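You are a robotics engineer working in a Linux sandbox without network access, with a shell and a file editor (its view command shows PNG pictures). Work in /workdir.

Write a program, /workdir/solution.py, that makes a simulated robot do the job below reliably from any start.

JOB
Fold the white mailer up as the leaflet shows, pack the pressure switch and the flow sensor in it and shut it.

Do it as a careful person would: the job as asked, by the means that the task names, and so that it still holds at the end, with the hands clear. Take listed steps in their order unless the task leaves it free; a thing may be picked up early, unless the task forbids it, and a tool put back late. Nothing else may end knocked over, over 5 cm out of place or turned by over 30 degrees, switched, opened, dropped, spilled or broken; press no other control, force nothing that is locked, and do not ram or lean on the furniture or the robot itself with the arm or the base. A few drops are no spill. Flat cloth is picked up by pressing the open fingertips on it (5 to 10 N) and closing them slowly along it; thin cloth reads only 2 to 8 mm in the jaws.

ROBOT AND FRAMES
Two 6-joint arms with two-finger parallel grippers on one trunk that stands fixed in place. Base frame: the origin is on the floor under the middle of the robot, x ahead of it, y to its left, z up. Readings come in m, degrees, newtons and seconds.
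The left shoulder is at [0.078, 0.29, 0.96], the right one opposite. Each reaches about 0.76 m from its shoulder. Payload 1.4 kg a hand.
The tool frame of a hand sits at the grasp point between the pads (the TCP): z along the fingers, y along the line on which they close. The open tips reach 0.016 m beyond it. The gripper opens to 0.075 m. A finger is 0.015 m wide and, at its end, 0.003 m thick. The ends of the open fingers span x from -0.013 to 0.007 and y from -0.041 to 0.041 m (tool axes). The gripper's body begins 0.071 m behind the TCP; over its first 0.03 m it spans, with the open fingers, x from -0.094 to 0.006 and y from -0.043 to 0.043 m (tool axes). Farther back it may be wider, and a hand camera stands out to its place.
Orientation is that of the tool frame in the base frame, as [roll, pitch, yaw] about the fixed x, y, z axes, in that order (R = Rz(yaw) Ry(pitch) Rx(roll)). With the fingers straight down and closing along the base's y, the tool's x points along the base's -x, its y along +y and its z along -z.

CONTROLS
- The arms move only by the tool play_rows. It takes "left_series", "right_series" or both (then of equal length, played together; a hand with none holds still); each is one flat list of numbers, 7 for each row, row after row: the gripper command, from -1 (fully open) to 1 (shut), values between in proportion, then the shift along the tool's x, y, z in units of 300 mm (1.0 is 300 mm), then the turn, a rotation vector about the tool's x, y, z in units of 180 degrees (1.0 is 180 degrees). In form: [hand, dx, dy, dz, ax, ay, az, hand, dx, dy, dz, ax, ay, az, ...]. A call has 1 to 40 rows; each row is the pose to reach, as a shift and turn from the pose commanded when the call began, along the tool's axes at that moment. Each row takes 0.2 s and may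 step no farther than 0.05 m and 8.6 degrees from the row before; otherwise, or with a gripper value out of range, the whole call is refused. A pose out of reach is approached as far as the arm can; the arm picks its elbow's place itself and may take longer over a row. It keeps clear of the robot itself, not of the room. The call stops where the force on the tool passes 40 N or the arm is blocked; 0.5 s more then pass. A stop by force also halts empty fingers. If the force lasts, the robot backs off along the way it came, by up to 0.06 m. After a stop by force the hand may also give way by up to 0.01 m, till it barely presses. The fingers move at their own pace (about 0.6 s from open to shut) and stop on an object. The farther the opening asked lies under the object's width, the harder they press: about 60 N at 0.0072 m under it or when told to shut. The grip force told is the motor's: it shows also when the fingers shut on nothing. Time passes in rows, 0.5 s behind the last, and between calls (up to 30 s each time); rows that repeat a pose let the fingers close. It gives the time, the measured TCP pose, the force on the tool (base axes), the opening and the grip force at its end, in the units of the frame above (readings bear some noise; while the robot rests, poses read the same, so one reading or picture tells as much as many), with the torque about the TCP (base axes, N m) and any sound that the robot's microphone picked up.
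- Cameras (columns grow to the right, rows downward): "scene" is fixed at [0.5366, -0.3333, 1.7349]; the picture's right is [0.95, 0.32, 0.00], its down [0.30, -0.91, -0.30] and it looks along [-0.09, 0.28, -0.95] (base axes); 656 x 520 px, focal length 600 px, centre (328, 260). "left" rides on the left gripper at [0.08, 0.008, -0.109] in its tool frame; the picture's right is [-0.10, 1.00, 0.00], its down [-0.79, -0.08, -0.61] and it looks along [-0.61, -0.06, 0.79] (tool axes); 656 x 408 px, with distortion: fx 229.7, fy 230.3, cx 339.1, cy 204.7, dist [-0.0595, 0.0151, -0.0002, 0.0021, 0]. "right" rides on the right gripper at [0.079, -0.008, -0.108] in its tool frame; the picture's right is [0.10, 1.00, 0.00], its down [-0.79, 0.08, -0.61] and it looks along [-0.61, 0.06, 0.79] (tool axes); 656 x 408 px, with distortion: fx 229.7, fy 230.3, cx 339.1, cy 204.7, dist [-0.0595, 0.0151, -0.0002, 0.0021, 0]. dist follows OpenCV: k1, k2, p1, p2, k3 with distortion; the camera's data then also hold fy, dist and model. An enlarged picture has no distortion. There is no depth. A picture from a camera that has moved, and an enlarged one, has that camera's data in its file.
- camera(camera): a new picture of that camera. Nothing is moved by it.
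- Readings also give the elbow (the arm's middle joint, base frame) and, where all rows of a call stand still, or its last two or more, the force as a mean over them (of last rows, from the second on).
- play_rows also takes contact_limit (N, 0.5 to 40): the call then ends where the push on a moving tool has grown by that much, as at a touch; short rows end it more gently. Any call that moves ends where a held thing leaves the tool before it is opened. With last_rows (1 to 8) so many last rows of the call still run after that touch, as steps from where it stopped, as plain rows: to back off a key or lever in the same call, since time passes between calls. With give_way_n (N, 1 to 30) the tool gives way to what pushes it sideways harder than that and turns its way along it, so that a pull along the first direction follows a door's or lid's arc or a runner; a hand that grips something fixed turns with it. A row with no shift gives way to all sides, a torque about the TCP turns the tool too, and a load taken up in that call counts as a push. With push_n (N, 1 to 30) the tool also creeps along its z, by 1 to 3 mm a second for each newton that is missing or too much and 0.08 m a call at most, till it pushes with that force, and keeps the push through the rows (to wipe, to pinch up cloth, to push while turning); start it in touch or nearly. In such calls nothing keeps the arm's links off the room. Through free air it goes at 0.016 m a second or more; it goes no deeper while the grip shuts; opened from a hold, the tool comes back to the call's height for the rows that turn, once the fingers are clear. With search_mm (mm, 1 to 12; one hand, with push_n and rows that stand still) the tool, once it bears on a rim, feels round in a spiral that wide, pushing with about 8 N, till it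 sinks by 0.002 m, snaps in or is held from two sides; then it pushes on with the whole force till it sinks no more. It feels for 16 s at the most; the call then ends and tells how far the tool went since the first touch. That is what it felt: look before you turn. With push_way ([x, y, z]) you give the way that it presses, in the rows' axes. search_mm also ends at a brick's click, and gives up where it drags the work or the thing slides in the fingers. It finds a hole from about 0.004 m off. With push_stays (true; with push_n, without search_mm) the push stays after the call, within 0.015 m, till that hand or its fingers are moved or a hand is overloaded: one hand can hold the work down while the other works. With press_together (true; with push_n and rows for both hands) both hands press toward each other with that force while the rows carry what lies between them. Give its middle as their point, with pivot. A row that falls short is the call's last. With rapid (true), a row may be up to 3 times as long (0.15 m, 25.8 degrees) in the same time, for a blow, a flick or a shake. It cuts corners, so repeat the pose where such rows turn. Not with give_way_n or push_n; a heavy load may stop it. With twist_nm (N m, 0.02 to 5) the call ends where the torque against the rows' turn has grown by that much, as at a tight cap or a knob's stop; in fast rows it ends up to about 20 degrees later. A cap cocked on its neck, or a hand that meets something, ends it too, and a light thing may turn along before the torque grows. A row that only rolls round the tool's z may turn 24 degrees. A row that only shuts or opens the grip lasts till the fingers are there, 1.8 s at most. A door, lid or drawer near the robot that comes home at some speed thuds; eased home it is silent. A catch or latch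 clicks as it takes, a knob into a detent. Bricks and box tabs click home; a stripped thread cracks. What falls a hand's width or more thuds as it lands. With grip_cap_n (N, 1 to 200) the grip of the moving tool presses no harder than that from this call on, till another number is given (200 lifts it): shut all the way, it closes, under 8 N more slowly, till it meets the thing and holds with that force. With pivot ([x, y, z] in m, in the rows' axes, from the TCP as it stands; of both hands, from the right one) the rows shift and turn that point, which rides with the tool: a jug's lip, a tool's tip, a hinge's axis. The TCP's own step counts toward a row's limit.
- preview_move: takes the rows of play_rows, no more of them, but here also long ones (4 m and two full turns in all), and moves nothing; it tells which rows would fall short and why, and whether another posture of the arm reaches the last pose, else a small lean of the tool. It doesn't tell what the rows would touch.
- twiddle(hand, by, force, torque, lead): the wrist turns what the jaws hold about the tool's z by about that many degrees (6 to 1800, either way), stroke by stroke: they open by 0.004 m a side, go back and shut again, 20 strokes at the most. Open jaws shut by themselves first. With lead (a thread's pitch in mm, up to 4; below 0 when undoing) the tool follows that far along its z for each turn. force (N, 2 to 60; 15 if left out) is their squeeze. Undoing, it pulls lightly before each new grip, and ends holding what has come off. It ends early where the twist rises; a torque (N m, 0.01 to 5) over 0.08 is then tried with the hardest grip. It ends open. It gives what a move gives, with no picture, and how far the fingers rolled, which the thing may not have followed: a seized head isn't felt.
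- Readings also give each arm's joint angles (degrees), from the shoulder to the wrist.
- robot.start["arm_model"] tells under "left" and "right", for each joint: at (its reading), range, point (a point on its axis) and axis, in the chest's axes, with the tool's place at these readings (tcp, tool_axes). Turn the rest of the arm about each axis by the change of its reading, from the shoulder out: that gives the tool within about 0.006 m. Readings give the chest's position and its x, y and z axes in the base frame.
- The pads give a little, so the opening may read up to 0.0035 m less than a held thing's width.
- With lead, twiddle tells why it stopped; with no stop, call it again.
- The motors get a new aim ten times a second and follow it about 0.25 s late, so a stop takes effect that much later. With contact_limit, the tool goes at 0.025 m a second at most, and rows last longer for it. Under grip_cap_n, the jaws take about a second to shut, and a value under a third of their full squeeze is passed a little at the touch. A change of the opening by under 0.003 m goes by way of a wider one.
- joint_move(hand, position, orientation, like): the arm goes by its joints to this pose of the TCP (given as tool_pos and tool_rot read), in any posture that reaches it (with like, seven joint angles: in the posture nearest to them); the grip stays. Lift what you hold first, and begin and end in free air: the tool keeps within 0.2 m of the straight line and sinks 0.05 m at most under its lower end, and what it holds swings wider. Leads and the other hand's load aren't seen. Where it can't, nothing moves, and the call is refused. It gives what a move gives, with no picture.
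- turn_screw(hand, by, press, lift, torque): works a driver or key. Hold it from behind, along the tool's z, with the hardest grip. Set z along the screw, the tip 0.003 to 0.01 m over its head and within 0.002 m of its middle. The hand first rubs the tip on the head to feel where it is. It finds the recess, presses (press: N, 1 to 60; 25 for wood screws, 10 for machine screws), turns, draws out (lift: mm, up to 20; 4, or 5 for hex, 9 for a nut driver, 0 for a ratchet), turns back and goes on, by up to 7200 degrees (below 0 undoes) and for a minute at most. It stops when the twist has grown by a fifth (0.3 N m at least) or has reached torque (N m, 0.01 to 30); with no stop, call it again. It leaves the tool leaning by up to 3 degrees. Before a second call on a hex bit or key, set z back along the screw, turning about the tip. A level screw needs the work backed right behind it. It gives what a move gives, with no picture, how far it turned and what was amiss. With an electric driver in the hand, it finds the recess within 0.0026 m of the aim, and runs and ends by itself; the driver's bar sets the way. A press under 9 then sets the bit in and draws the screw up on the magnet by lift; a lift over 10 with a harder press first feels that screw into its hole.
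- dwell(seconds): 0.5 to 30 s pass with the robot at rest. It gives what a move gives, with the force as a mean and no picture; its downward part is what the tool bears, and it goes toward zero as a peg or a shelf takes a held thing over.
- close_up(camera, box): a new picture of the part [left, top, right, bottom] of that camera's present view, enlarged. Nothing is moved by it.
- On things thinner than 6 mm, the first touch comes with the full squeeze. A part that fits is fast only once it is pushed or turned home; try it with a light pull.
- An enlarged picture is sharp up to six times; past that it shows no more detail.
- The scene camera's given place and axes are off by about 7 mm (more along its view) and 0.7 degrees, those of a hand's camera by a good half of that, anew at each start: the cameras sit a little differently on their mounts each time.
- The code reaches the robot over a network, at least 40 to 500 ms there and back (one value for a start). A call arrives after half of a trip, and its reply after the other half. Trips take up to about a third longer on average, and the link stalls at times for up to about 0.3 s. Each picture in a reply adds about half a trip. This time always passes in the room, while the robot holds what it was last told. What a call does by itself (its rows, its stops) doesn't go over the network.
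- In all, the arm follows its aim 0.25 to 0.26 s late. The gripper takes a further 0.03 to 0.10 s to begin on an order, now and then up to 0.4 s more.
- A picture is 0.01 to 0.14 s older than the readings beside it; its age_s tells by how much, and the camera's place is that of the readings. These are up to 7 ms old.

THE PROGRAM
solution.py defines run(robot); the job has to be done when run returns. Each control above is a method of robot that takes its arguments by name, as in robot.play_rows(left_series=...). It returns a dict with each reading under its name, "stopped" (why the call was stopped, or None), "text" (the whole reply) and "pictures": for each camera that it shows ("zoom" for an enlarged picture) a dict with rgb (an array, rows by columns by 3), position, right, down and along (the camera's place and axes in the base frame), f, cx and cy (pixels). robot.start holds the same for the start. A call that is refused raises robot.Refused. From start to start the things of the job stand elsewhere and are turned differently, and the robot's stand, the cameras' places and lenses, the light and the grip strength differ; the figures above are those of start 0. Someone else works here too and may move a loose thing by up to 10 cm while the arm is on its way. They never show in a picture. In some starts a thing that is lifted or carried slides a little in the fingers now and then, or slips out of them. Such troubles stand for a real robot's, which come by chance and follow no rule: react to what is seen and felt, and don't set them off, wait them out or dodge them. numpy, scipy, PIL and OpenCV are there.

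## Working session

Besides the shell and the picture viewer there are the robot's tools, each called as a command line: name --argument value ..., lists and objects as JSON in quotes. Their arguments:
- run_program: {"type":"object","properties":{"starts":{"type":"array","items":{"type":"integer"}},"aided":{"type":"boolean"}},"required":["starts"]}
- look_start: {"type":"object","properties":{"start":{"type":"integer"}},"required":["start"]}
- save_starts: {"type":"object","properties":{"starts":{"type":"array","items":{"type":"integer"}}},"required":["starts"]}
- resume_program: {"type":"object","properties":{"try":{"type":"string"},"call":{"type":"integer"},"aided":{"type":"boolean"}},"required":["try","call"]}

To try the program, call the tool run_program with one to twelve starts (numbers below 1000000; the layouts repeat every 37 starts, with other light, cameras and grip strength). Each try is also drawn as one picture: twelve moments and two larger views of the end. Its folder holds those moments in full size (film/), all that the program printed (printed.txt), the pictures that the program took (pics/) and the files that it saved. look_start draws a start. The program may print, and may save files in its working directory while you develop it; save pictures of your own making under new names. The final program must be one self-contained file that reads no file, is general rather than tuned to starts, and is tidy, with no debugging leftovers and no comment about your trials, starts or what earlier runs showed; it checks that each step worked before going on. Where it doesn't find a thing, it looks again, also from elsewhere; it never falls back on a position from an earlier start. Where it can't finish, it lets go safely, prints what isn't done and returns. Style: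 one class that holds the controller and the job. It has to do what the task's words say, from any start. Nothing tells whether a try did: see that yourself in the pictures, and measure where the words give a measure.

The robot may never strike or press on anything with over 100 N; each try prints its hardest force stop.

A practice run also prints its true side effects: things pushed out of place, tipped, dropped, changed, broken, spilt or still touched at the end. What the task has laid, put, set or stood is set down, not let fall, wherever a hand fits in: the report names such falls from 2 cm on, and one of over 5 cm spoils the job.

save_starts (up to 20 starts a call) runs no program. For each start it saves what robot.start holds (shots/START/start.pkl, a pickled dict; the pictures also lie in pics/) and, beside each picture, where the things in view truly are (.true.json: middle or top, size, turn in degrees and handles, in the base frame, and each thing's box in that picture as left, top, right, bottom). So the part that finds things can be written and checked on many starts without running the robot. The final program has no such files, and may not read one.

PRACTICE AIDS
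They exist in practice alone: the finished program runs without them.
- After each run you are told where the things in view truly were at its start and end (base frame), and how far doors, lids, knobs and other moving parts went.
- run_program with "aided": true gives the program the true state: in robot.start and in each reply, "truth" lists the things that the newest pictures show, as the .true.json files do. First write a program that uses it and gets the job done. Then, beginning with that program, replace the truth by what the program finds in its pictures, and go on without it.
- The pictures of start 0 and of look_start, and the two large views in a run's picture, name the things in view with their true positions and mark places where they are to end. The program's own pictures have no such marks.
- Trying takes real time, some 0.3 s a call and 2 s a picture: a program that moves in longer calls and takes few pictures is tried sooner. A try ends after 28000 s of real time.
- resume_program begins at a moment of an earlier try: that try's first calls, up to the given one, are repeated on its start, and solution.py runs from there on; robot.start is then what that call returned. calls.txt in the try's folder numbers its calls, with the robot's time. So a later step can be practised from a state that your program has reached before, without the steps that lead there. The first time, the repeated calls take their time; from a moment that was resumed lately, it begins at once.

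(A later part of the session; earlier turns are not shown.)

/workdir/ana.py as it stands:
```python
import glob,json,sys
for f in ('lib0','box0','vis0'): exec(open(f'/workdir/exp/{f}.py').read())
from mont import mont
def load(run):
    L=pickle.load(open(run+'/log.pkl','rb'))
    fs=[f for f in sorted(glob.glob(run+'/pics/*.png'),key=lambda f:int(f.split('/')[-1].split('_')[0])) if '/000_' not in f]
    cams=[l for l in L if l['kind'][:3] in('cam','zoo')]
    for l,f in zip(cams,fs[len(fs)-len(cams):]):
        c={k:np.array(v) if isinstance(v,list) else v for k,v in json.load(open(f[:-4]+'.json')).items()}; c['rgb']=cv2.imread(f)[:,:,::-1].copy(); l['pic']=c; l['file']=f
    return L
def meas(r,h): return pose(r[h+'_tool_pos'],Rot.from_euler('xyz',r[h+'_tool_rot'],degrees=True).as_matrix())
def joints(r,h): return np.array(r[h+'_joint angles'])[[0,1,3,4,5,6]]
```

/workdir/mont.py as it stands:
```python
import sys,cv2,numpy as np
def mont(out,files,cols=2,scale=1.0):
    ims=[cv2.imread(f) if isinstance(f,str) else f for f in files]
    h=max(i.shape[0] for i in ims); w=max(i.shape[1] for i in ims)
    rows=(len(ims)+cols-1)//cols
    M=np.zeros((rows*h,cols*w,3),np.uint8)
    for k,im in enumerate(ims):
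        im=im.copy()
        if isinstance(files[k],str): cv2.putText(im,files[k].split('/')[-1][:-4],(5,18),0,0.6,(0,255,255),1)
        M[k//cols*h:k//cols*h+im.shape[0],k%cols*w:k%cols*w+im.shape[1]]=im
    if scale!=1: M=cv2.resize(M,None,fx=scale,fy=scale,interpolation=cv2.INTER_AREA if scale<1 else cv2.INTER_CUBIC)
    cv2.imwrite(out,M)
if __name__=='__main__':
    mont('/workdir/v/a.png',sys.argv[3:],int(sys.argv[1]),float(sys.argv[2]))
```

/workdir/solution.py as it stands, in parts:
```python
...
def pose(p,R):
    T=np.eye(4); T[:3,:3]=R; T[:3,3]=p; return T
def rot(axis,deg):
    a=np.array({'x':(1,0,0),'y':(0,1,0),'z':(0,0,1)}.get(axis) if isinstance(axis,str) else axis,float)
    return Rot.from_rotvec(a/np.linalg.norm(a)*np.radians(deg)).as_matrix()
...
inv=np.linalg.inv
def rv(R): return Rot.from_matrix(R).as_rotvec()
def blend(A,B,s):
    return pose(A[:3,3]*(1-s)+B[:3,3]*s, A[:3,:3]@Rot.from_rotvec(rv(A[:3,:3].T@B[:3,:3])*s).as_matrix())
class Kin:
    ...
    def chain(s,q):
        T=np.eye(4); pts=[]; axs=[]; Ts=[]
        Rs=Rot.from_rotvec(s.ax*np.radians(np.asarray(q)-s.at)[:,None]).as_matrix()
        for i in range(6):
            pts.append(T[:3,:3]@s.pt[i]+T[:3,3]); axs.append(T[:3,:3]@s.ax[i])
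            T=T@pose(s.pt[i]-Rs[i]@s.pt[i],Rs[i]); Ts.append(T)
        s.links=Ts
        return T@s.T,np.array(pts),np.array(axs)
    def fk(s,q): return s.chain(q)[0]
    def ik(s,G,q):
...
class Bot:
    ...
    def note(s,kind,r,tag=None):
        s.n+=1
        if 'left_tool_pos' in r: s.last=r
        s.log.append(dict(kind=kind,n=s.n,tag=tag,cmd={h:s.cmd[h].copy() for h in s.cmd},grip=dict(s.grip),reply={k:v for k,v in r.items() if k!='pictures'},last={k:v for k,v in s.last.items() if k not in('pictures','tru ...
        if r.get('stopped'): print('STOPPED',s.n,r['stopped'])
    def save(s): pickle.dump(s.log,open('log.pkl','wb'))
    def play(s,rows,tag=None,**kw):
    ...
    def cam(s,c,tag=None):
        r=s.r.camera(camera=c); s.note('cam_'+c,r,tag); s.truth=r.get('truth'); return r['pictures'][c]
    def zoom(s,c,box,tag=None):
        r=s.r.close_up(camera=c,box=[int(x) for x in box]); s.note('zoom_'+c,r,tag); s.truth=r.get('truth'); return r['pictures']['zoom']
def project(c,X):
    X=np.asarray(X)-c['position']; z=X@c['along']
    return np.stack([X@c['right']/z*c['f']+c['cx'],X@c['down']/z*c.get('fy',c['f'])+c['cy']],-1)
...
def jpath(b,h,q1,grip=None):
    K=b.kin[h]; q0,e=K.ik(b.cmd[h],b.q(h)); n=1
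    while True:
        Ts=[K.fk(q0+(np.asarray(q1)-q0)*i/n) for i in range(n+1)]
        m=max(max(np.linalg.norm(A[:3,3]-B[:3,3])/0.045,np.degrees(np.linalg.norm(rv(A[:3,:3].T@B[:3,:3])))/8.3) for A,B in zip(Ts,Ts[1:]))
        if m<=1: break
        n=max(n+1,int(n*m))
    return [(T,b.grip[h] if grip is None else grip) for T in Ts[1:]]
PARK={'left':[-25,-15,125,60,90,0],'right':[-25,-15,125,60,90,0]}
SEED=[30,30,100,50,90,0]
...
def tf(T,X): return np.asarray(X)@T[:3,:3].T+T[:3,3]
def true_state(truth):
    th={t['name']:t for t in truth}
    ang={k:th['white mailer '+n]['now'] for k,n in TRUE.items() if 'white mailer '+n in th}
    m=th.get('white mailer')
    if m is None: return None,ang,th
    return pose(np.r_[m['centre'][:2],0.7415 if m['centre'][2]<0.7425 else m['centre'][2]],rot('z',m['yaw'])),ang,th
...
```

View /workdir/v/a.png

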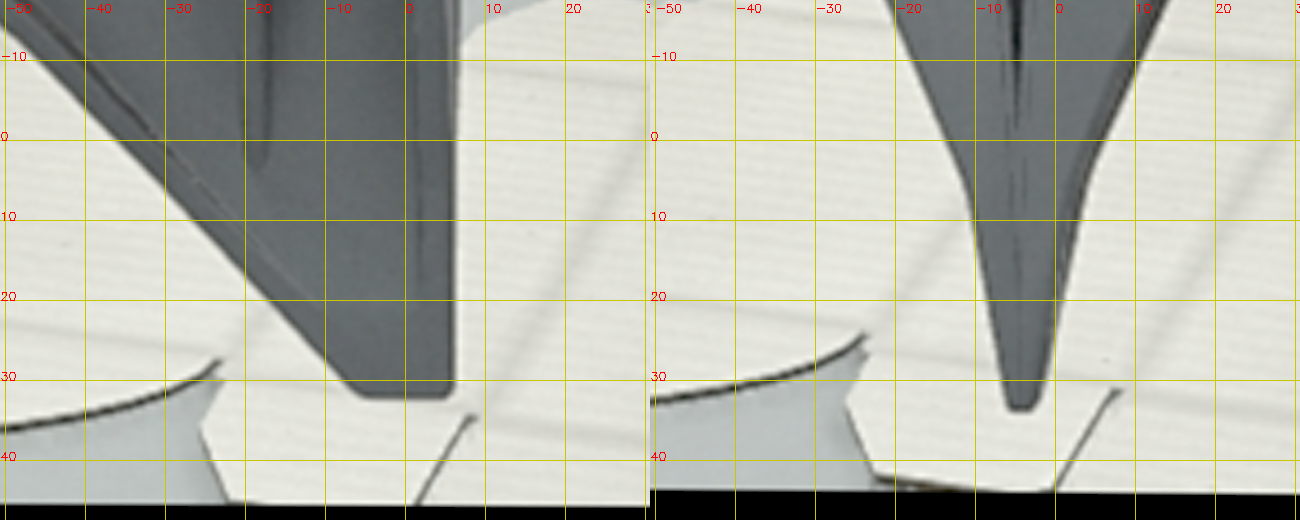

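```bash
cd /workdir && cat > exp/lib1.py <<'EOF'
def dT(x): return pose(x[:3],Rot.from_rotvec(x[3:6]).as_matrix())
CAL_SIGMA=np.r_[.3,.3,.3,3,3,3,[3]*3,[.3]*3,[15]*3]
def true_fk(K,p,q):
    T,pt,a=K.chain(q); c=tf(T,[-0.044,0,-0.095]); g=np.zeros(6)
    for j,ms in ((3,((0.47,pt[4]),(0.4,pt[5]),(0.7,c))),(4,((0.4,pt[5]),(0.7,c)))):
        r=sum(m*(x-pt[j]) for m,x in ms); g[j]=-9.81*(r[1]*a[j][0]-r[0]*a[j][1])
    R=rot('y',-1.2)
    return pose(pt[0]-R@pt[0]+p[12:15]*1e-3,R)@K.fk(q+p[:6]+[0,1.2,0,0,0,0]+g*[0,0,0,.48,1.25,0])
def true_ik(K,p,G,q):
    N=G
    for _ in range(4):
        q,e=K.ik(N,q); T=true_fk(K,p,q); F=K.fk(q)
        if np.abs(T-G).max()<3e-5: break
        N=pose(F[:3,3]+G[:3,3]-T[:3,3],G[:3,:3]@T[:3,:3].T@F[:3,:3])
    return q,e
def unit(v): v=np.array(v,float); return v/np.linalg.norm(v)
def aim(z,x):
    z=unit(z); x=unit(np.array(x)-z*(z@x)); return np.c_[x,np.cross(z,x),z]
def lean(d,deg): return unit(np.r_[d[:2],0])*np.sin(np.radians(deg))+[0,0,-np.cos(np.radians(deg))]
class Cell(Bot):
    """poses in true coordinates; points in box mm, height above the table"""
    def __init__(s,robot,model,cal,B,state=None):
        Bot.__init__(s,robot); s.kin={h:Kin(model[h],np.array([0,0,.96])) for h in s.cmd}; s.cal=cal; s.setB(B); s.out=open('out.txt','w')
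        s.pt={h:np.array([0,0,16.]) for h in s.cmd}
        if state: s.cmd,s.grip,s.n=state
        s.goal={h:true_fk(s.kin[h],cal[h],s.kin[h].ik(s.cmd[h],s.q(h))[0]) for h in s.cmd}
    def setB(s,B): s.B=B.copy(); s.B[2,3]=0.74
    def say(s,*a): print(*a,file=s.out,flush=True)
    def true(s,h): return true_fk(s.kin[h],s.cal[h],s.kin[h].ik(s.meas(h),s.q(h))[0])
    def at(s,h,p,R=None,pt=None):
        if pt is not None: s.pt[h]=np.array(pt,float)
        R=s.goal[h][:3,:3] if R is None else s.B[:3,:3]@R
        return pose(tf(s.B,np.array(p)/1e3)-R@s.pt[h]/1e3,R)
    def tip(s,h,T=None): return tf(inv(s.B)@(s.true(h) if T is None else T),s.pt[h]/1e3)*1e3
    def rows(s,h,goals,step=0.02,turn=7):
        out=[]; A=s.goal[h]; g=s.grip[h]; K=s.kin[h]; q=s.q(h)
        for G in goals if isinstance(goals,list) else [goals]:
            if isinstance(G,tuple): G,g=G
            n=int(max(1,np.ceil(np.linalg.norm(G[:3,3]-A[:3,3])/step),np.ceil(np.degrees(np.linalg.norm(rv(A[:3,:3].T@G[:3,:3])))/turn)))
            P=pose(s.pt[h]/1e3,np.eye(3))
            for i in range(n):
                q,e=true_ik(K,s.cal[h],blend(A@P,G@P,(i+1)/n)@inv(P),q); out.append((K.fk(q),g))
                if e>1e-3: s.say('UNREACH',h,q,e*1e3)
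            A=G
        s.goal[h]=A
        return out
    def mv(s,tag='',left=None,right=None,step=0.02,turn=7,**kw):
        g={h:v for h,v in (('left',left),('right',right)) if v is not None}
        r=s.play({h:s.rows(h,v,step,turn) for h,v in g.items()},tag,**kw); s.report(tag,g); return r
    def jmv(s,tag='',**g):
        rows={}
        for h,G in g.items():
            G,gr=G if isinstance(G,tuple) else (G,None)
            if isinstance(G,str): q=np.array(PARK[h],float); G=true_fk(s.kin[h],s.cal[h],q)
            else:
                q,e=min((true_ik(s.kin[h],s.cal[h],G,SEED[:5]+[k]) for k in (0,-90,90)),key=lambda r:r[1])
                if e>1e-3: s.say('UNREACH',h,q,e*1e3); raise SystemExit
            rows[h]=jpath(s,h,q,gr); s.goal[h]=G
        s.play(rows,tag); s.report(tag,g)
    def state(s): return true_state(s.log[-1]['reply'].get('truth') or [])
    def report(s,tag,hs):
        r=s.last; B,ang,th=s.state(); t=f'{s.n} {tag}:'
        for h in hs: t+=f" {h[0].upper()} c{s.tip(h,s.goal[h]).round().astype(int)} t{s.tip(h)} F{(s.B[:3,:3].T@r[h+'_ft_force']).round().astype(int)} o{r[h+'_opening']*1e3:.0f}"
        if B is not None:
            m=th['white mailer']; d=(tf(inv(s.B),m['centre'])*1e3).round().astype(int); key=(tuple(d),m['yaw'],m['tilt'])
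            if key!=getattr(s,'key',None): t+=f" box{d} {m['yaw']:.0f} {m['tilt']}"
            s.key=key
        old=s.__dict__.setdefault('ang',{})
        t+=' |'+''.join(f' {k}={v:.0f}' for k,v in sorted(ang.items()) if abs(v-old.get(k,0))>=1); old.update({k:v for k,v in ang.items() if abs(v-old.get(k,0))>=1})
        for k in r:
            if 'reach' in k or 'sound' in k or 'heard' in k: t+=f' {k}:{r[k]}'
        if r['stopped']: t+=' STOP '+str(r['stopped'])
        import re; s.say(re.sub(r'\[ +','[',re.sub(' +',' ',t)))
    def snap(s,sc,p=(0,30,30),r=0.2):
        X=tf(s.B,np.array(p)/1e3); c=project(sc,X); w=r*sc['f']/((X-sc['position'])@sc['along'])
        s.zoom('scene',[max(0,c[0]-w),max(0,c[1]-w*.79),min(656,c[0]+w),min(520,c[1]+w*.79)]); s.report('snap',[])
EOF
cat > cal5.py <<'EOF'
from ana import *
exec(open('exp/lib1.py').read())
from scipy.optimize import least_squares
D=pickle.load(open('v/cal.pkl','rb')); out={}
for (run,h),v in D.items():
    K=Kin(v['m'],np.array([0,0,.96])); d=[x for x in v['d'] if x['n']>0.9*x['nv']]
    def f(p):
        E=[]
        for x in d:
            T=true_fk(K,p,x['q']); Tt=x['Ct']@inv(inv(x['T'])@x['C']@dT(p[6:12]*np.r_[[1e-3]*3,[np.pi/180]*3])); E.append(np.r_[(Tt-T)[:3,3]*2e3,10*np.degrees(rv(Tt[:3,:3]@T[:3,:3].T))])
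        return np.r_[np.ravel(E),p/CAL_SIGMA]
    s=least_squares(f,np.full(15,.01)); print(run,h,s.x,s.fun.std())
    st=int(run.split('start')[1]); st0=pickle.load(open(f'shots/{st}/start.pkl','rb'))
    o=out.setdefault(st,dict(model={},cal={},B=d[0]['B'],sc={k:v for k,v in st0['pictures']['scene'].items() if k!='rgb'})); o['model'][h]=v['m']; o['cal'][h]=s.x
pickle.dump(out,open('v/cals.pkl','wb'))
EOF
python3 cal5.py
cat > mk.py <<'EOF'
"""mk.py experiment start [run call]: assemble solution.py for an experiment"""
import sys,pickle,base64
d=pickle.load(open('/workdir/v/cals.pkl','rb'))[int(sys.argv[2])]; d['state']=None
if len(sys.argv)>3:
    l=[l for l in pickle.load(open(sys.argv[3]+'/log.pkl','rb')) if l['n']==int(sys.argv[4])][-1]; d['state']=(l['cmd'],l['grip'],l['n'])
src=''.join(open(f'/workdir/exp/{f}.py').read() for f in ('lib0','box0','lib1'))
src+=f"import base64\nD=pickle.loads(base64.b64decode({base64.b64encode(pickle.dumps(d))!r}))\nSC=D['sc']\n"
src+=open(f'/workdir/exp/{sys.argv[1]}.py').read()
src+='''
def run(robot):
    b=Cell(robot,D['model'],D['cal'],D['B'],D['state'])
    try: job(b)
    except SystemExit: pass
    finally: b.save()
'''
open('/workdir/solution.py','w').write(src)
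EOF
cat > exp/e4.py <<'EOF'
def job(b):
    L=lambda *a,**k:b.at('left',*a,**k); R=lambda *a,**k:b.at('right',*a,**k)
    RL=aim(lean([1,0],25),[1,0,0]); RL=aim(lean([1,0],25),[0,-1,0])
    RR=aim(lean([-1,0],50),[0,-1,0])
    b.jmv('over',left=(L([-20,0,50],RL),0),right=(R([212,-25,50],RR),0))
    b.cam('right'); b.report('cam',[])
    for z in (12,6,3,0,-3,-6): b.mv('down',left=L([-20,0,z]),right=R([212,-25,z+3]))
    for u in (206,202,199,196,193,190): b.mv('in',right=R([u,-25,-2]))
    b.zoom('right',[240,110,420,230])
    for z in (1,4,7,10,14,18): b.mv('up',right=R([190-z*z/150,-25,z]))
    b.cam('right'); b.snap(SC,(100,0,20),.13)
    for u in (180,170,160,150,140,130): b.mv('in',right=R([u,-25,18]))
    b.cam('right'); b.snap(SC,(100,0,20),.13)
    for u,z in ((115,25),(100,30),(85,35),(70,33),(60,28)):
        b.mv('fold',right=R([u,-25,z]),step=.008); b.cam('right')
        b.mv('back',right=[R([100,-25,30]),R([140,-25,8])],step=.008)
    b.note('dwell',b.r.dwell(seconds=15)); b.report('dwell',[])
    b.snap(SC,(100,0,20),.13)
EOF
python3 mk.py e4 14
```

```text
runs/005_start14 left [ 0.1  0.2  0.2 -1.   0.1  0.2  0.1 -0.9  3.4  0.2  0.   0.  -0.8 -0.2  4.2] 1.1237444657042805
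runs/005_start14 right [-0.3  0.3  0.2  2.2 -0.5 -1.5 -2.9  1.3 -1.3  0.1  0.2  0.2 11.3  1.4  1. ] 1.102058910468051
runs/005_start26 left [-0.1  0.3  0.  -1.  -1.   3.2  0.9 -3.6 -1.2  0.4 -0.1 -0.2 -2.6  3.9  4.1] 1.2152978395495686
runs/005_start26 right [  0.2   0.2  -0.2  -3.2   1.5  -0.2  -0.6   2.    0.9  -0.1   0.2   0.1 -14.5   3.8   2.9] 0.9088641758232783
```

run_program --starts '[14]' --aided true

```text
start 14: the program ran to its end; ended at 61 s after 48 calls; force stops 3, the hardest at 40 N; side effects: mailer is still touched; picture: runs/007_start14/film.png
truly, at the start (base frame, m): white mailer middle [0.365, 0.002, 0.741], turned -73.0 degrees; pressure switch middle [0.685, -0.111, 0.754], turned -123.0 degrees; white mailer inside top [0.369, 0.003, 0.743], turned -73.0 degrees; flow sensor middle [0.755, -0.166, 0.754], turned -133.0 degrees; white mailer left front ear middle [0.26, 0.076, 0.741], turned to -0.0 degrees (shut 90.0, open 0.0); white mailer left outer wall middle [0.332, 0.108, 0.741], turned to -0.0 degrees (shut 90.0, open 0.0); white mailer left wall top middle [0.323, 0.137, 0.741], turned to -0.0 degrees (shut 90.0, open 0.0); white mailer left inner wall middle [0.314, 0.166, 0.741], turned to -0.0 degrees (shut 90.0, open 0.0); white mailer front wall middle [0.29, -0.022, 0.741], turned to 0.0 degrees (shut 90.0, open 0.0); white mailer left back ear middle [0.408, 0.123, 0.741], turned to 0.0 degrees (shut 90.0, open 0.0); white mailer back wall middle [0.441, 0.025, 0.741], turned to -0.0 degrees (shut 90.0, open 0.0); white mailer right front ear middle [0.322, -0.119, 0.741], turned to -0.0 degrees (shut 90.0, open 0.0); white mailer left lid wing middle [0.487, 0.136, 0.741], turned to 0.0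 degrees (shut 90.0, open 0.0); white mailer right outer wall middle [0.398, -0.104, 0.741], turned to -0.0 degrees (shut 90.0, open 0.0); white mailer lid middle [0.514, 0.048, 0.741], turned to -0.0 degrees (shut 90.0, open 0.0); white mailer right back ear middle [0.47, -0.073, 0.741], turned to 0.0 degrees (shut 90.0, open 0.0)
truly, at the end (base frame, m): white mailer middle [0.355, 0.055, 0.741], turned -79.0 degrees; pressure switch middle [0.685, -0.111, 0.754], turned -123.0 degrees; white mailer inside top [0.359, 0.056, 0.743], turned -79.0 degrees; flow sensor middle [0.755, -0.166, 0.754], turned -133.0 degrees; white mailer front wall middle [0.278, 0.04, 0.742], turned to 0.2 degrees (shut 90.0, open 0.0); white mailer right outer wall middle [0.377, -0.054, 0.742], turned to 0.0 degrees (shut 90.0, open 0.0); white mailer back wall middle [0.432, 0.071, 0.742], turned to 0.0 degrees (shut 90.0, open 0.0); white mailer right front ear middle [0.299, -0.06, 0.742], turned to 0.1 degrees (shut 90.0, open 0.0); white mailer right back ear middle [0.451, -0.03, 0.742], turned to 0.5 degrees (shut 90.0, open 0.0); white mailer right wall top middle [0.383, -0.084, 0.742], turned to 0.0 degrees (shut 90.0, open 0.0); white mailer left outer wall middle [0.333, 0.164, 0.742], turned to 0.0 degrees (shut 90.0, open 0.0); white mailer right inner wall middle [0.389, -0.113, 0.742], turned to -0.0 degrees (shut 90.0, open 0.0); white mailer left front ear middle [0.259, 0.14, 0.742], turned to 0.3 degrees (shut 90.0, open 0.0); white mailer left back ear middle [0.411, 0.171, 0.742], turned to 0.4 degrees (shut 90.0, open 0.0); white mailer lid middle [0.508, 0.086, 0.742], turned to -0.0 degrees (shut 90.0, open 0.0); white mailer left wall top middle [0.327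, 0.194, 0.742], turned to -0.0 degrees (shut 90.0, open 0.0)
truly, parts that move: white mailer left front ear turns from 90 (shut) to 0 (open) degrees: -0 at the start, -0 to 0.3 on the way, 0.3 at the end; white mailer left outer wall turns from 90 (shut) to 0 (open) degrees: -0 at the start, -0 to 0.9 on the way, 0 at the end; white mailer left wall top turns from 90 (shut) to 0 (open) degrees: -0 at the start, -0.1 to -0 on the way, -0 at the end; white mailer left inner wall turns from 90 (shut) to 0 (open) degrees: -0 at the start, -0 to -0 on the way, -0 at the end; white mailer front wall turns from 90 (shut) to 0 (open) degrees: 0 at the start, 0 to 0.2 on the way, 0.2 at the end; white mailer left back ear turns from 90 (shut) to 0 (open) degrees: 0 at the start, 0 to 0.4 on the way, 0.4 at the end; white mailer back wall turns from 90 (shut) to 0 (open) degrees: -0 at the start, -0 to 0.2 on the way, 0 at the end; white mailer right front ear turns from 90 (shut) to 0 (open) degrees: -0 at the start, -0 to 0.1 on the way, 0.1 at the end
STOPPED 27 stopped in row 1 (left hand): the force on the tool passed its limit at 40 N (the readings are from after the stop); the commanded pose is now the measured one
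STOPPED 41 stopped in row 10 (right hand): the force on the tool passed its limit at 40 N (the readings are from after the stop); the commanded pose is now the measured one
STOPPED 44 stopped in row 7 (right hand): the force on the tool passed its limit at 40 N (the readings are from after the stop); the commanded pose is now the measured one
```

```bash
cd /workdir; cat > show.sh <<'EOF'
#!/bin/bash
# show.sh [cols] [scale] [run]
R=${3:-$(ls -dt /workdir/runs/* | head -1)}; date; echo $R; cat $R/out.txt; cd /workdir; python3 mont.py ${1:-3} ${2:-0.8} $(ls $R/pics/*.png | grep -v /000_)
EOF
chmod +x show.sh; ./show.sh 4 0.7
```

```text
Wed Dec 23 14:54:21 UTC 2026
/workdir/runs/007_start14
1 over: L c[-20 0 50] t[-19.9 0.6 50.7] F[0 1 1] o0 R c[212 -25 50] t[212.5 -25.4 50.3] F[0 -2 1] o0 box[0 0 1] -73 0 |
2 cam: |
3 down: L c[-20 0 12] t[-20.5 1.1 12. ] F[0 0 1] o0 R c[212 -25 15] t[212.3 -25.6 15.7] F[0 0 1] o0 |
4 down: L c[-20 0 6] t[-20.4 0.7 6.6] F[0 0 1] o0 R c[212 -25 9] t[212.4 -25.5 9.4] F[-2 -3 1] o0 |
5 down: L c[-20 0 3] t[-20.3 -0.1 5.2] F[-1 1 4] o0 R c[212 -25 6] t[212.3 -25.4 6.7] F[1 -1 1] o0 |
6 down: L c[-20 0 0] t[-18.4 -0.8 4.3] F[-4 -1 9] o0 R c[212 -25 3] t[212.2 -25.4 3.2] F[0 -1 1] o0 box[2 -1 1] -73 0 |
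7 down: L c[-20 0 -3] t[-17. -0.9 3.8] F[-6 0 12] o0 R c[212 -25 0] t[212. -25.8 1. ] F[-1 -4 2] o0 box[3 0 1] -73 0 |
8 down: L c[-20 0 -6] t[-15.2 -0.9 3.2] F[-5 1 15] o0 R c[212 -25 -3] t[211.3 -26. 0.8] F[0 -2 3] o0 box[5 -1 1] -73 0 |
9 in: R c[206 -25 -2] t[207.9 -25.7 1.1] F[7 2 5] o0 |
10 in: R c[202 -25 -2] t[204.3 -26.1 0.9] F[9 2 7] o0 |
11 in: R c[199 -25 -2] t[201.7 -26.6 1. ] F[10 2 8] o0 |
12 in: R c[196 -25 -2] t[200.6 -26.5 0.9] F[9 2 6] o0 |
13 in: R c[193 -25 -2] t[199.8 -26.4 0.8] F[15 2 7] o0 |
14 in: R c[190 -25 -2] t[199.3 -26.7 0.3] F[15 1 11] o0 |
16 up: R c[190 -25 1] t[199.5 -26.7 0.7] F[14 2 8] o0 |
17 up: R c[190 -25 4] t[200. -26.4 1.4] F[12 1 5] o0 |
18 up: R c[190 -25 7] t[200.3 -26.3 1.8] F[11 2 2] o0 |
19 up: R c[189 -25 10] t[200.2 -26.1 2.1] F[9 2 1] o0 |
20 up: R c[189 -25 14] t[200.7 -26.2 4.9] F[9 0 0] o0 | inner_r=1 top_r=1
21 up: R c[188 -25 18] t[199.9 -26. 8.1] F[9 0 -2] o0 | inner_r=3 top_r=3
23 snap: |
24 in: R c[180 -25 18] t[198.9 -25.8 4.1] F[12 1 0] o0 | inner_r=1 top_r=0
25 in: R c[170 -25 18] t[195.2 -25.8 2.6] F[19 0 3] o0 box[3 0 1] -73 0 |
26 in: R c[160 -25 18] t[189.8 -26.3 2.4] F[22 -2 8] o0 box[-1 0 1] -73 0 |
27 in: R c[150 -25 18] t[189.1 -26.9 1.4] F[1 1 0] o0 box[-9 1 2] -73 0 | inner_r=0 STOP stopped in row 1 (left hand): the force on the tool passed its limit at 40 N (the readings are from after the stop); the commanded pose is now the measured one
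28 in: R c[140 -25 18] t[185.4 -26.7 1. ] F[11 2 11] o0 box[-9 1 1] -74 0 |
29 in: R c[130 -25 18] t[177. -27.4 0.8] F[11 0 10] o0 box[-17 1 1] -74 0 |
31 snap: box[-19 2 1] -74 0 |
32 fold: R c[115 -25 25] t[163.1 -29.7 1.4] F[11 2 8] o0 box[-31 2 1] -75 0 |
34 back: R c[140 -25 8] t[167.4 -29.7 -0.1] F[-3 -1 4] o0 box[-40 4 1] -76 0 |
35 fold: R c[100 -25 30] t[150. -28.8 1. ] F[19 3 15] o0 box[-43 4 1] -77 0 |
37 back: R c[140 -25 8] t[166.1 -28.4 -0.4] F[-4 -2 4] o0 |
38 fold: R c[85 -25 35] t[120.4 -30.4 6.9] F[0 1 -1] o0 box[-48 5 1] -77 0 |
40 back: R c[140 -25 8] t[167.3 -28.1 -0. ] F[-3 0 4] o0 box[-46 5 1] -77 0 |
41 fold: R c[70 -25 33] t[144.2 -27.4 1. ] F[3 0 4] o0 box[-55 7 1] -79 0 | STOP stopped in row 10 (right hand): the force on the tool passed its limit at 40 N (the readings are from after the stop); the commanded pose is now the measured one
43 back: R c[140 -25 8] t[212.1 -23.8 1.2] F[-2 -1 2] o0 |
44 fold: R c[60 -25 28] t[195.1 -21.9 1.4] F[4 4 4] o0 box[-54 6 1] -79 0 | STOP stopped in row 7 (right hand): the force on the tool passed its limit at 40 N (the readings are from after the stop); the commanded pose is now the measured one
46 back: R c[140 -25 8] t[275.3 -15. 11.2] F[-2 -2 1] o0 |
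47 dwell: |
48 snap: |
```

View /workdir/v/a.png

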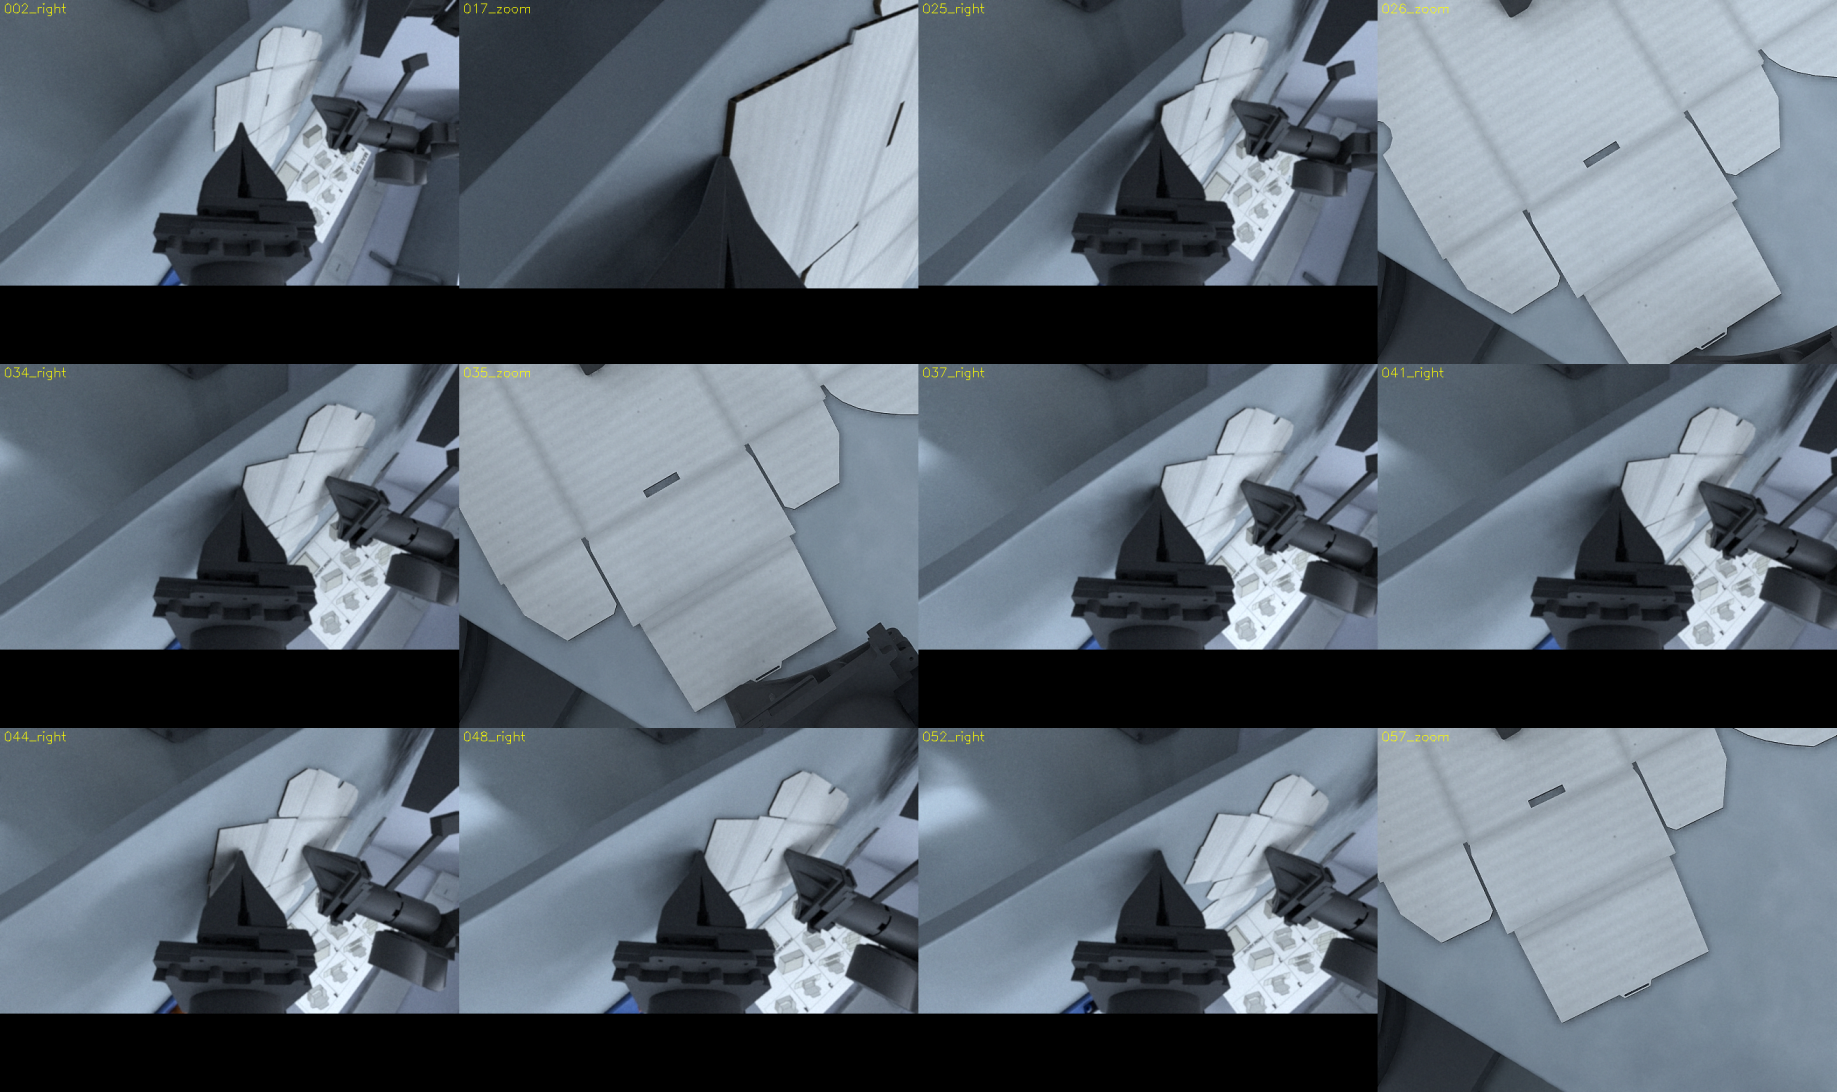

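```bash
cd /workdir; cat > st1.py <<'EOF'
from ana import *
exec(open('exp/lib1.py').read())
L=load('runs/007_start14'); D=pickle.load(open('v/cals.pkl','rb'))[14]
X=[];Y=[]
np.set_printoptions(precision=2)
for l in L[1:27]:
    if l['kind']!='rows': continue
    r=l['reply']
    for h in ('left','right'):
        K=Kin(D['model'][h],np.array([0,0,.96])); q=K.ik(meas(r,h),joints(r,h))[0]; qc=K.ik(l['cmd'][h],q)[0]; T,p,a=K.chain(q)
        J=np.vstack([np.cross(a,T[:3,3]-p).T,a.T]); tau=J.T@np.r_[r[h+'_ft_force'],r[h+'_wrist_torque']]
        X.append(np.radians(q-qc)); Y.append(tau)
        if l['n'] in (4,8,14,21,26): print(l['n'],h,q-qc,tau)
X=np.array(X);Y=np.array(Y); k=(X*Y).sum(0)/(X*X).sum(0); print(k,(Y-k*X).std(0))
EOF
python3 st1.py
```

```text
4 left [ 0.04 -0.1  -0.25  0.49  0.35 -0.24] [-0.07 -0.38 -0.18 -0.01 -0.01  0.01]
4 right [ 0.1  -0.19  0.02  0.14  0.41 -0.22] [ 0.59  0.24  0.91  0.68 -0.12  0.09]
8 left [-0.21 -0.92 -0.21  0.35 -1.88 -0.1 ] [-1.14 -4.95 -1.86 -0.06 -0.66  0.09]
8 right [ 0.08 -0.35 -0.11  0.94  0.05 -0.16] [-0.   -0.59  0.47  0.75 -0.12  0.08]
14 left [-0.26 -0.88 -0.21  0.3  -2.03 -0.09] [-1.6  -5.04 -1.92 -0.09 -0.56  0.07]
14 right [-0.88 -0.54 -0.41  1.18  1.68 -0.49] [-5.35 -4.76 -3.11  0.    0.51 -0.11]
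21 left [-0.28 -0.85 -0.28  0.41 -2.11 -0.09] [-1.31 -4.93 -1.84 -0.07 -0.63  0.12]
21 right [-0.55  0.22 -0.13 -1.17  3.33 -0.83] [-3.09 -0.05 -0.86 -0.76  1.19 -0.28]
26 left [-0.55 -1.01 -0.25  1.25 -2.   -0.12] [-3.18 -6.   -1.74  0.28 -0.27  0.  ]
26 right [-1.3  -0.63 -0.16 -1.36  8.28 -2.42] [-7.75 -3.35 -2.38 -0.28  2.23 -0.49]
[335.24 330.12 317.98  14.65  16.97  11.2 ] [0.42 1.04 1.03 0.32 0.14 0.07]
```

```bash
cd /workdir; python3 - <<'EOF'
s=open('exp/lib1.py').read()
s=s.replace("""        if state: s.cmd,s.grip,s.n=state
        s.goal={h:true_fk(s.kin[h],cal[h],s.kin[h].ik(s.cmd[h],s.q(h))[0]) for h in s.cmd}
""","""        s.F={h:np.zeros(3) for h in s.cmd}
        s.goal={h:true_fk(s.kin[h],cal[h],s.kin[h].ik(s.cmd[h],s.q(h))[0]) for h in s.cmd}
        if state: s.cmd,s.grip,s.n,(s.goal,s.F,s.pt,s.B,s.ang)=state
    def note(s,kind,r,tag=None):
        if r.get('stopped'): s.last=r; s.cmd={h:s.meas(h) for h in s.cmd}
        Bot.note(s,kind,r,tag); s.log[-1]['st']=(dict(s.goal),dict(s.F),dict(s.pt),s.B.copy(),dict(s.__dict__.get('ang',{})))
""")
s=s.replace("""            if isinstance(G,tuple): G,g=G
""","""            F0=s.F[h]
            if isinstance(G,tuple):
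                for x in G[1:]:
                    if np.isscalar(x): g=x/1e3
                    else: s.F[h]=s.B[:3,:3]@np.array(x,float)
                G=G[0]
""")
s=s.replace("n=int(max(1,np.ceil(np.linalg.norm(G","n=int(max(1,np.ceil(np.linalg.norm(s.F[h]-F0)/4),np.ceil(np.linalg.norm(G")
s=s.replace("""@inv(P),q); out.append((K.fk(q),g))""","""@inv(P),q)
                T,pt,ax=K.chain(q); F=F0+(s.F[h]-F0)*(i+1)/n
                out.append((K.fk(q+np.degrees(np.cross(ax,tf(T,s.pt[h]/1e3)-pt)@F/STIFF)),g))""")
s=s.replace("""        s.goal[h]=A
        return out""","""        s.goal[h]=A; A=s.cmd[h]; fine=[]
        for T,g in out:
            n=int(max(1,np.ceil(np.linalg.norm(T[:3,3]-A[:3,3])/.048),np.ceil(np.degrees(np.linalg.norm(rv(A[:3,:3].T@T[:3,:3])))/8.4)))
            fine+=[(blend(A,T,(i+1)/n),g) for i in range(n)]; A=T
        return fine
    def force(s,h):
        K=s.kin[h]; q=K.ik(s.meas(h),s.q(h))[0]; qc=K.ik(s.cmd[h],q)[0]; T,pt,ax=K.chain(q); w=np.array([1,1,1,10,10,10.])
        return s.B[:3,:3].T@np.linalg.lstsq(np.cross(ax,tf(T,s.pt[h]/1e3)-pt)*w[:,None],np.radians(qc-q)*STIFF*w,rcond=None)[0]""")
s=s.replace("(s.B[:3,:3].T@r[h+'_ft_force']).round().astype(int)","s.force(h)")
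s=s.replace("rows[h]=jpath(s,h,q,gr); s.goal[h]=G","rows[h]=jpath(s,h,q,None if gr is None else gr/1e3); s.goal[h]=G; s.F[h]=np.zeros(3)")
s=s.replace("t+=' STOP '+str(r['stopped'])","t+=' STOP'").replace("import re; s.say(re.sub(r'\\[ +','[',re.sub(' +',' ',t)))","import re; s.say(re.sub(r'\\[ +','[',re.sub(' +',' ',t)))\n        if r['stopped']: raise SystemExit")
s="STIFF=np.array([330,330,330,15,16,11.])\n"+s
open('exp/lib1.py','w').write(s)
s=open('mk.py').read().replace("l['n'])\nsrc","l['n'],l['st'])\nsrc").replace("    try: job(b)","    try: job(b,lambda *a,**k:b.at('left',*a,**k),lambda *a,**k:b.at('right',*a,**k))")
open('mk.py','w').write(s)
EOF
cat > exp/e4.py <<'EOF'
def job(b,L,R):
    RL=aim(lean([1,0],25),[0,-1,0])
    RR=aim(lean([-1,0],50),[0,-1,0])
    b.jmv('over',left=(L([-20,0,50],RL),0),right=(R([204,-25,50],RR),0))
    b.cam('right')
    b.mv('down',left=L([-20,0,5]),right=R([203,-25,2]))
    b.mv('down',left=(L([-20,0,3.5]),[0,0,-15]),right=(R([203,-25,1]),[0,0,-1]))
    b.mv('in',right=(R([197,-25,1]),[-2,0,-1]),step=.002)
    b.mv('in',right=(R([197,-25,1]),[-5,0,-1]))
    for z in (4,8,12,16,22): b.mv('up',right=(R([197-z*z/130,-25,z]),[-5,0,1]))
    b.zoom('right',[240,110,420,230])
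    for u in (188,182,176): b.mv('in',right=(R([u,-25,20]),[-2,0,1]))
    b.zoom('right',[240,110,420,230])
    for u in (160,145,130): b.mv('in',right=(R([u,-25,18]),[0,0,0]))
    for u,z in ((115,25),(100,30),(85,35),(70,33),(60,28)):
        b.mv('fold',right=R([u,-25,z]),step=.008); b.cam('left')
        b.mv('back',right=[R([100,-25,30]),R([145,-25,8])][u>99:],step=.008)
    b.note('dwell',b.r.dwell(seconds=15)); b.report('dwell',[])
    b.cam('left')
EOF
python3 mk.py e4 14
```

```text
(no output)
```

run_program --starts '[14]' --aided true

```text
start 14: the program ran to its end; ended at 16 s after 18 calls; force stops 1, the hardest at 40 N; side effects: mailer is still touched; mailer right inner is still touched; picture: runs/008_start14/film.png
truly, at the start (base frame, m): white mailer middle [0.365, 0.002, 0.741], turned -73.0 degrees; pressure switch middle [0.685, -0.111, 0.754], turned -123.0 degrees; white mailer inside top [0.369, 0.003, 0.743], turned -73.0 degrees; flow sensor middle [0.755, -0.166, 0.754], turned -133.0 degrees; white mailer left front ear middle [0.26, 0.076, 0.741], turned to -0.0 degrees (shut 90.0, open 0.0); white mailer left outer wall middle [0.332, 0.108, 0.741], turned to -0.0 degrees (shut 90.0, open 0.0); white mailer left wall top middle [0.323, 0.137, 0.741], turned to -0.0 degrees (shut 90.0, open 0.0); white mailer left inner wall middle [0.314, 0.166, 0.741], turned to -0.0 degrees (shut 90.0, open 0.0); white mailer front wall middle [0.29, -0.022, 0.741], turned to 0.0 degrees (shut 90.0, open 0.0); white mailer left back ear middle [0.408, 0.123, 0.741], turned to 0.0 degrees (shut 90.0, open 0.0); white mailer back wall middle [0.441, 0.025, 0.741], turned to -0.0 degrees (shut 90.0, open 0.0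); white mailer right front ear middle [0.322, -0.119, 0.741], turned to -0.0 degrees (shut 90.0, open 0.0); white mailer left lid wing middle [0.487, 0.136, 0.741], turned to 0.0 degrees (shut 90.0, open 0.0); white mailer right outer wall middle [0.398, -0.104, 0.741], turned to -0.0 degrees (shut 90.0, open 0.0); white mailer lid middle [0.514, 0.048, 0.741], turned to -0.0 degrees (shut 90.0, open 0.0); white mailer right back ear middle [0.47, -0.073, 0.741], turned to 0.0 degrees (shut 90.0, open 0.0)
truly, at the end (base frame, m): white mailer middle [0.361, 0.018, 0.742], turned -73.0 degrees; pressure switch middle [0.685, -0.111, 0.754], turned -123.0 degrees; white mailer inside top [0.365, 0.019, 0.743], turned -73.0 degrees; flow sensor middle [0.755, -0.166, 0.754], turned -133.0 degrees; white mailer right inner wall middle [0.411, -0.147, 0.742], turned to 0.0 degrees (shut 90.0, open 0.0); white mailer right wall top middle [0.402, -0.118, 0.742], turned to -0.1 degrees (shut 90.0, open 0.0); white mailer back wall middle [0.437, 0.041, 0.742], turned to 0.1 degrees (shut 90.0, open 0.0); white mailer front wall middle [0.286, -0.005, 0.742], turned to 0.4 degrees (shut 90.0, open 0.0); white mailer left outer wall middle [0.329, 0.124, 0.742], turned to 0.4 degrees (shut 90.0, open 0.0); white mailer right outer wall middle [0.393, -0.089, 0.742], turned to 0.0 degrees (shut 90.0, open 0.0); white mailer left back ear middle [0.406, 0.138, 0.742], turned to 0.5 degrees (shut 90.0, open 0.0); white mailer left front ear middle [0.257, 0.093, 0.742], turned to 0.5 degrees (shut 90.0, open 0.0); white mailer right front ear middle [0.317, -0.103, 0.742], turned to 0.1 degrees (shut 90.0, open 0.0); white mailer left wall top middle [0.32, 0.153, 0.742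], turned to -0.0 degrees (shut 90.0, open 0.0); white mailer right back ear middle [0.465, -0.058, 0.742], turned to 0.4 degrees (shut 90.0, open 0.0); white mailer left inner wall middle [0.311, 0.182, 0.742], turned to -0.0 degrees (shut 90.0, open 0.0)
truly, parts that move: white mailer left front ear turns from 90 (shut) to 0 (open) degrees: -0 at the start, -0 to 0.5 on the way, 0.5 at the end; white mailer left outer wall turns from 90 (shut) to 0 (open) degrees: -0 at the start, -0 to 0.4 on the way, 0.4 at the end; white mailer left wall top turns from 90 (shut) to 0 (open) degrees: -0 at the start, -0 to -0 on the way, -0 at the end; white mailer left inner wall turns from 90 (shut) to 0 (open) degrees: -0 at the start, -0 to -0 on the way, -0 at the end; white mailer front wall turns from 90 (shut) to 0 (open) degrees: 0 at the start, 0 to 0.4 on the way, 0.4 at the end; white mailer left back ear turns from 90 (shut) to 0 (open) degrees: 0 at the start, 0 to 0.5 on the way, 0.5 at the end; white mailer back wall turns from 90 (shut) to 0 (open) degrees: -0 at the start, -0 to 0.2 on the way, 0.1 at the end; white mailer right front ear turns from 90 (shut) to 0 (open) degrees: -0 at the start, -0 to 0.1 on the way, 0.1 at the end
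STOPPED 18 stopped in row 1 (left hand): the force on the tool passed its limit at 40 N (the readings are from after the stop); the commanded pose is now the measured one
```

```bash
cd /workdir; ./show.sh 3 0.7
```

```text
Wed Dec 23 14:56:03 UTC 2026
/workdir/runs/008_start14
1 over: L c[-20 0 50] t[-20.4 0.6 50. ] F[1.6 -0.4 -0.9] o0 R c[204 -25 50] t[204.5 -25.1 50.3] F[-1.1 0.2 -0.5] o0 box[0 0 1] -73 0 |
3 down: L c[-20 0 5] t[-20.4 1.3 5.5] F[2.5 -0.7 -2.5] o0 R c[203 -25 2] t[203.8 -26.2 2.4] F[-1.3 0.1 -0.5] o0 |
4 down: L c[-20 0 3] t[-22. -0.9 2.2] F[-0.3 0. -13.9] o0 R c[203 -25 1] t[204.2 -25.8 1.2] F[-1.7 0.4 -1.9] o0 |
5 in: R c[197 -25 1] t[197. -25.8 1.2] F[-2.1 0.4 -1.2] o0 |
6 in: R c[197 -25 1] t[196. -26.2 1.5] F[-4.2 0.4 -0.6] o0 |
7 up: R c[197 -25 4] t[195.8 -25.8 4.7] F[-4.2 0.4 1.1] o0 |
8 up: R c[197 -25 8] t[195.8 -25.8 7.3] F[-3.5 0.7 2. ] o0 | inner_r=1 outer_r=1 top_r=1
9 up: R c[196 -25 12] t[195.3 -25.9 11.3] F[-3.6 0.5 2. ] o0 | inner_r=2 top_r=2
10 up: R c[195 -25 16] t[194.6 -25.9 14.8] F[-3.3 0.6 2.5] o0 | inner_r=4 top_r=4
11 up: R c[193 -25 22] t[192.8 -25.8 21.6] F[-4. 0.6 1.7] o0 | inner_r=6 outer_r=3 top_r=6
13 in: R c[188 -25 20] t[193.4 -25.9 17.3] F[-6.2 0.3 -0.4] o0 | inner_r=7 outer_r=0
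14 in: R c[182 -25 20] t[192.6 -26.1 14.1] F[-9.6 0.6 -1.3] o0 |
15 in: R c[176 -25 20] t[190.9 -26.4 10.7] F[-11.5 1.1 -1.1] o0 box[-1 0 1] -73 0 | inner_r=5 top_r=4
17 in: R c[160 -25 18] t[186.8 -26.4 2.5] F[-17.6 1.4 -4.2] o0 box[-5 1 1] -73 0 | inner_r=0 top_r=-0
18 in: R c[145 -25 18] t[182.1 -27.3 1.6] F[0. 0. 0.] o0 box[-17 1 2] -73 0 | STOP
```

View /workdir/v/a.png

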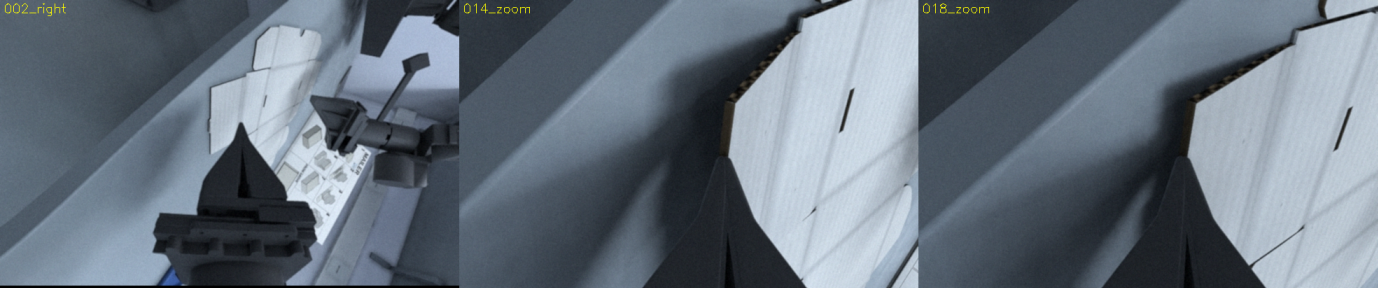

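```bash
cd /workdir; cat > exp/e4.py <<'EOF'
def job(b,L,R):
    c=lambda a:np.cos(np.radians(a)); s=lambda a:np.sin(np.radians(a))
    RL=aim(lean([1,0],25),[0,-1,0])
    RR=aim(lean([-1,0],50),[0,-1,0])
    b.jmv('over',left=(L([-10,-45,50],RL),0),right=(R([134,-74,50],RR),0))
    b.cam('right')
    b.mv('down',left=L([-10,-45,5]),right=R([133,-74,2]))
    b.mv('down',left=(L([-10,-45,3.5]),[0,0,-15]),right=(R([133,-74,1]),[0,0,-1]))
    b.mv('in',right=[(R([127,-74,1]),[-2,0,-1]),(R([127,-74,1]),[-4,0,-1])],step=.002)
    P=lambda a,r,h=80,v=-74,o=0:R([h+r*c(a)+o*s(a),v,1.3+r*s(a)-o*c(a)])
    for a in (15,30,45,60): b.mv('arc',right=[(P(x,47),[-4*c(x)-s(x),0,-4*s(x)+c(x)]) for x in (a-10,a-5,a)])
    b.mv('rel',right=[(P(60,47,o=10),[0,0,0]),R([140,-74,12])]); b.cam('right')
    for a in (90,120,150):
        b.mv('fold',right=[R([115,-74,8])]+[P(x,30,o=3) for x in range(50,a+1,10)],step=.008)
        b.mv('rel',right=[P(x,30,o=3) for x in range(a,49,-10)]+[R([140,-74,12])],step=.008)
    b.cam('right')
    b.note('dwell',b.r.dwell(seconds=10)); b.report('dwell',[])
    b.mv('to',right=[R([204,-74,12]),R([204,-30,12]),(R([203,-30,1]),[0,0,-1])])
    b.mv('in',right=[(R([197,-30,1]),[-2,0,-1]),(R([197,-30,1]),[-4,0,-1])],step=.002)
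    for a in (15,30,45,60,75): b.mv('arc',right=[(P(x,56,141,-30),[-4*c(x)-s(x),0,-4*s(x)+c(x)]) for x in (a-10,a-5,a)])
    b.mv('rel',right=[(P(75,56,141,-30,o=10),[0,0,0]),R([205,-30,12])]); b.cam('right')
    b.mv('in',right=[R([180,-30,5]),R([150,-30,5])],step=.008)
    b.mv('in',right=[R([135,-30,2])],step=.004)
    b.mv('in',right=[R([125,-30,10])],step=.004)
    b.cam('left')
EOF
python3 mk.py e4 14
```

```text
(no output)
```

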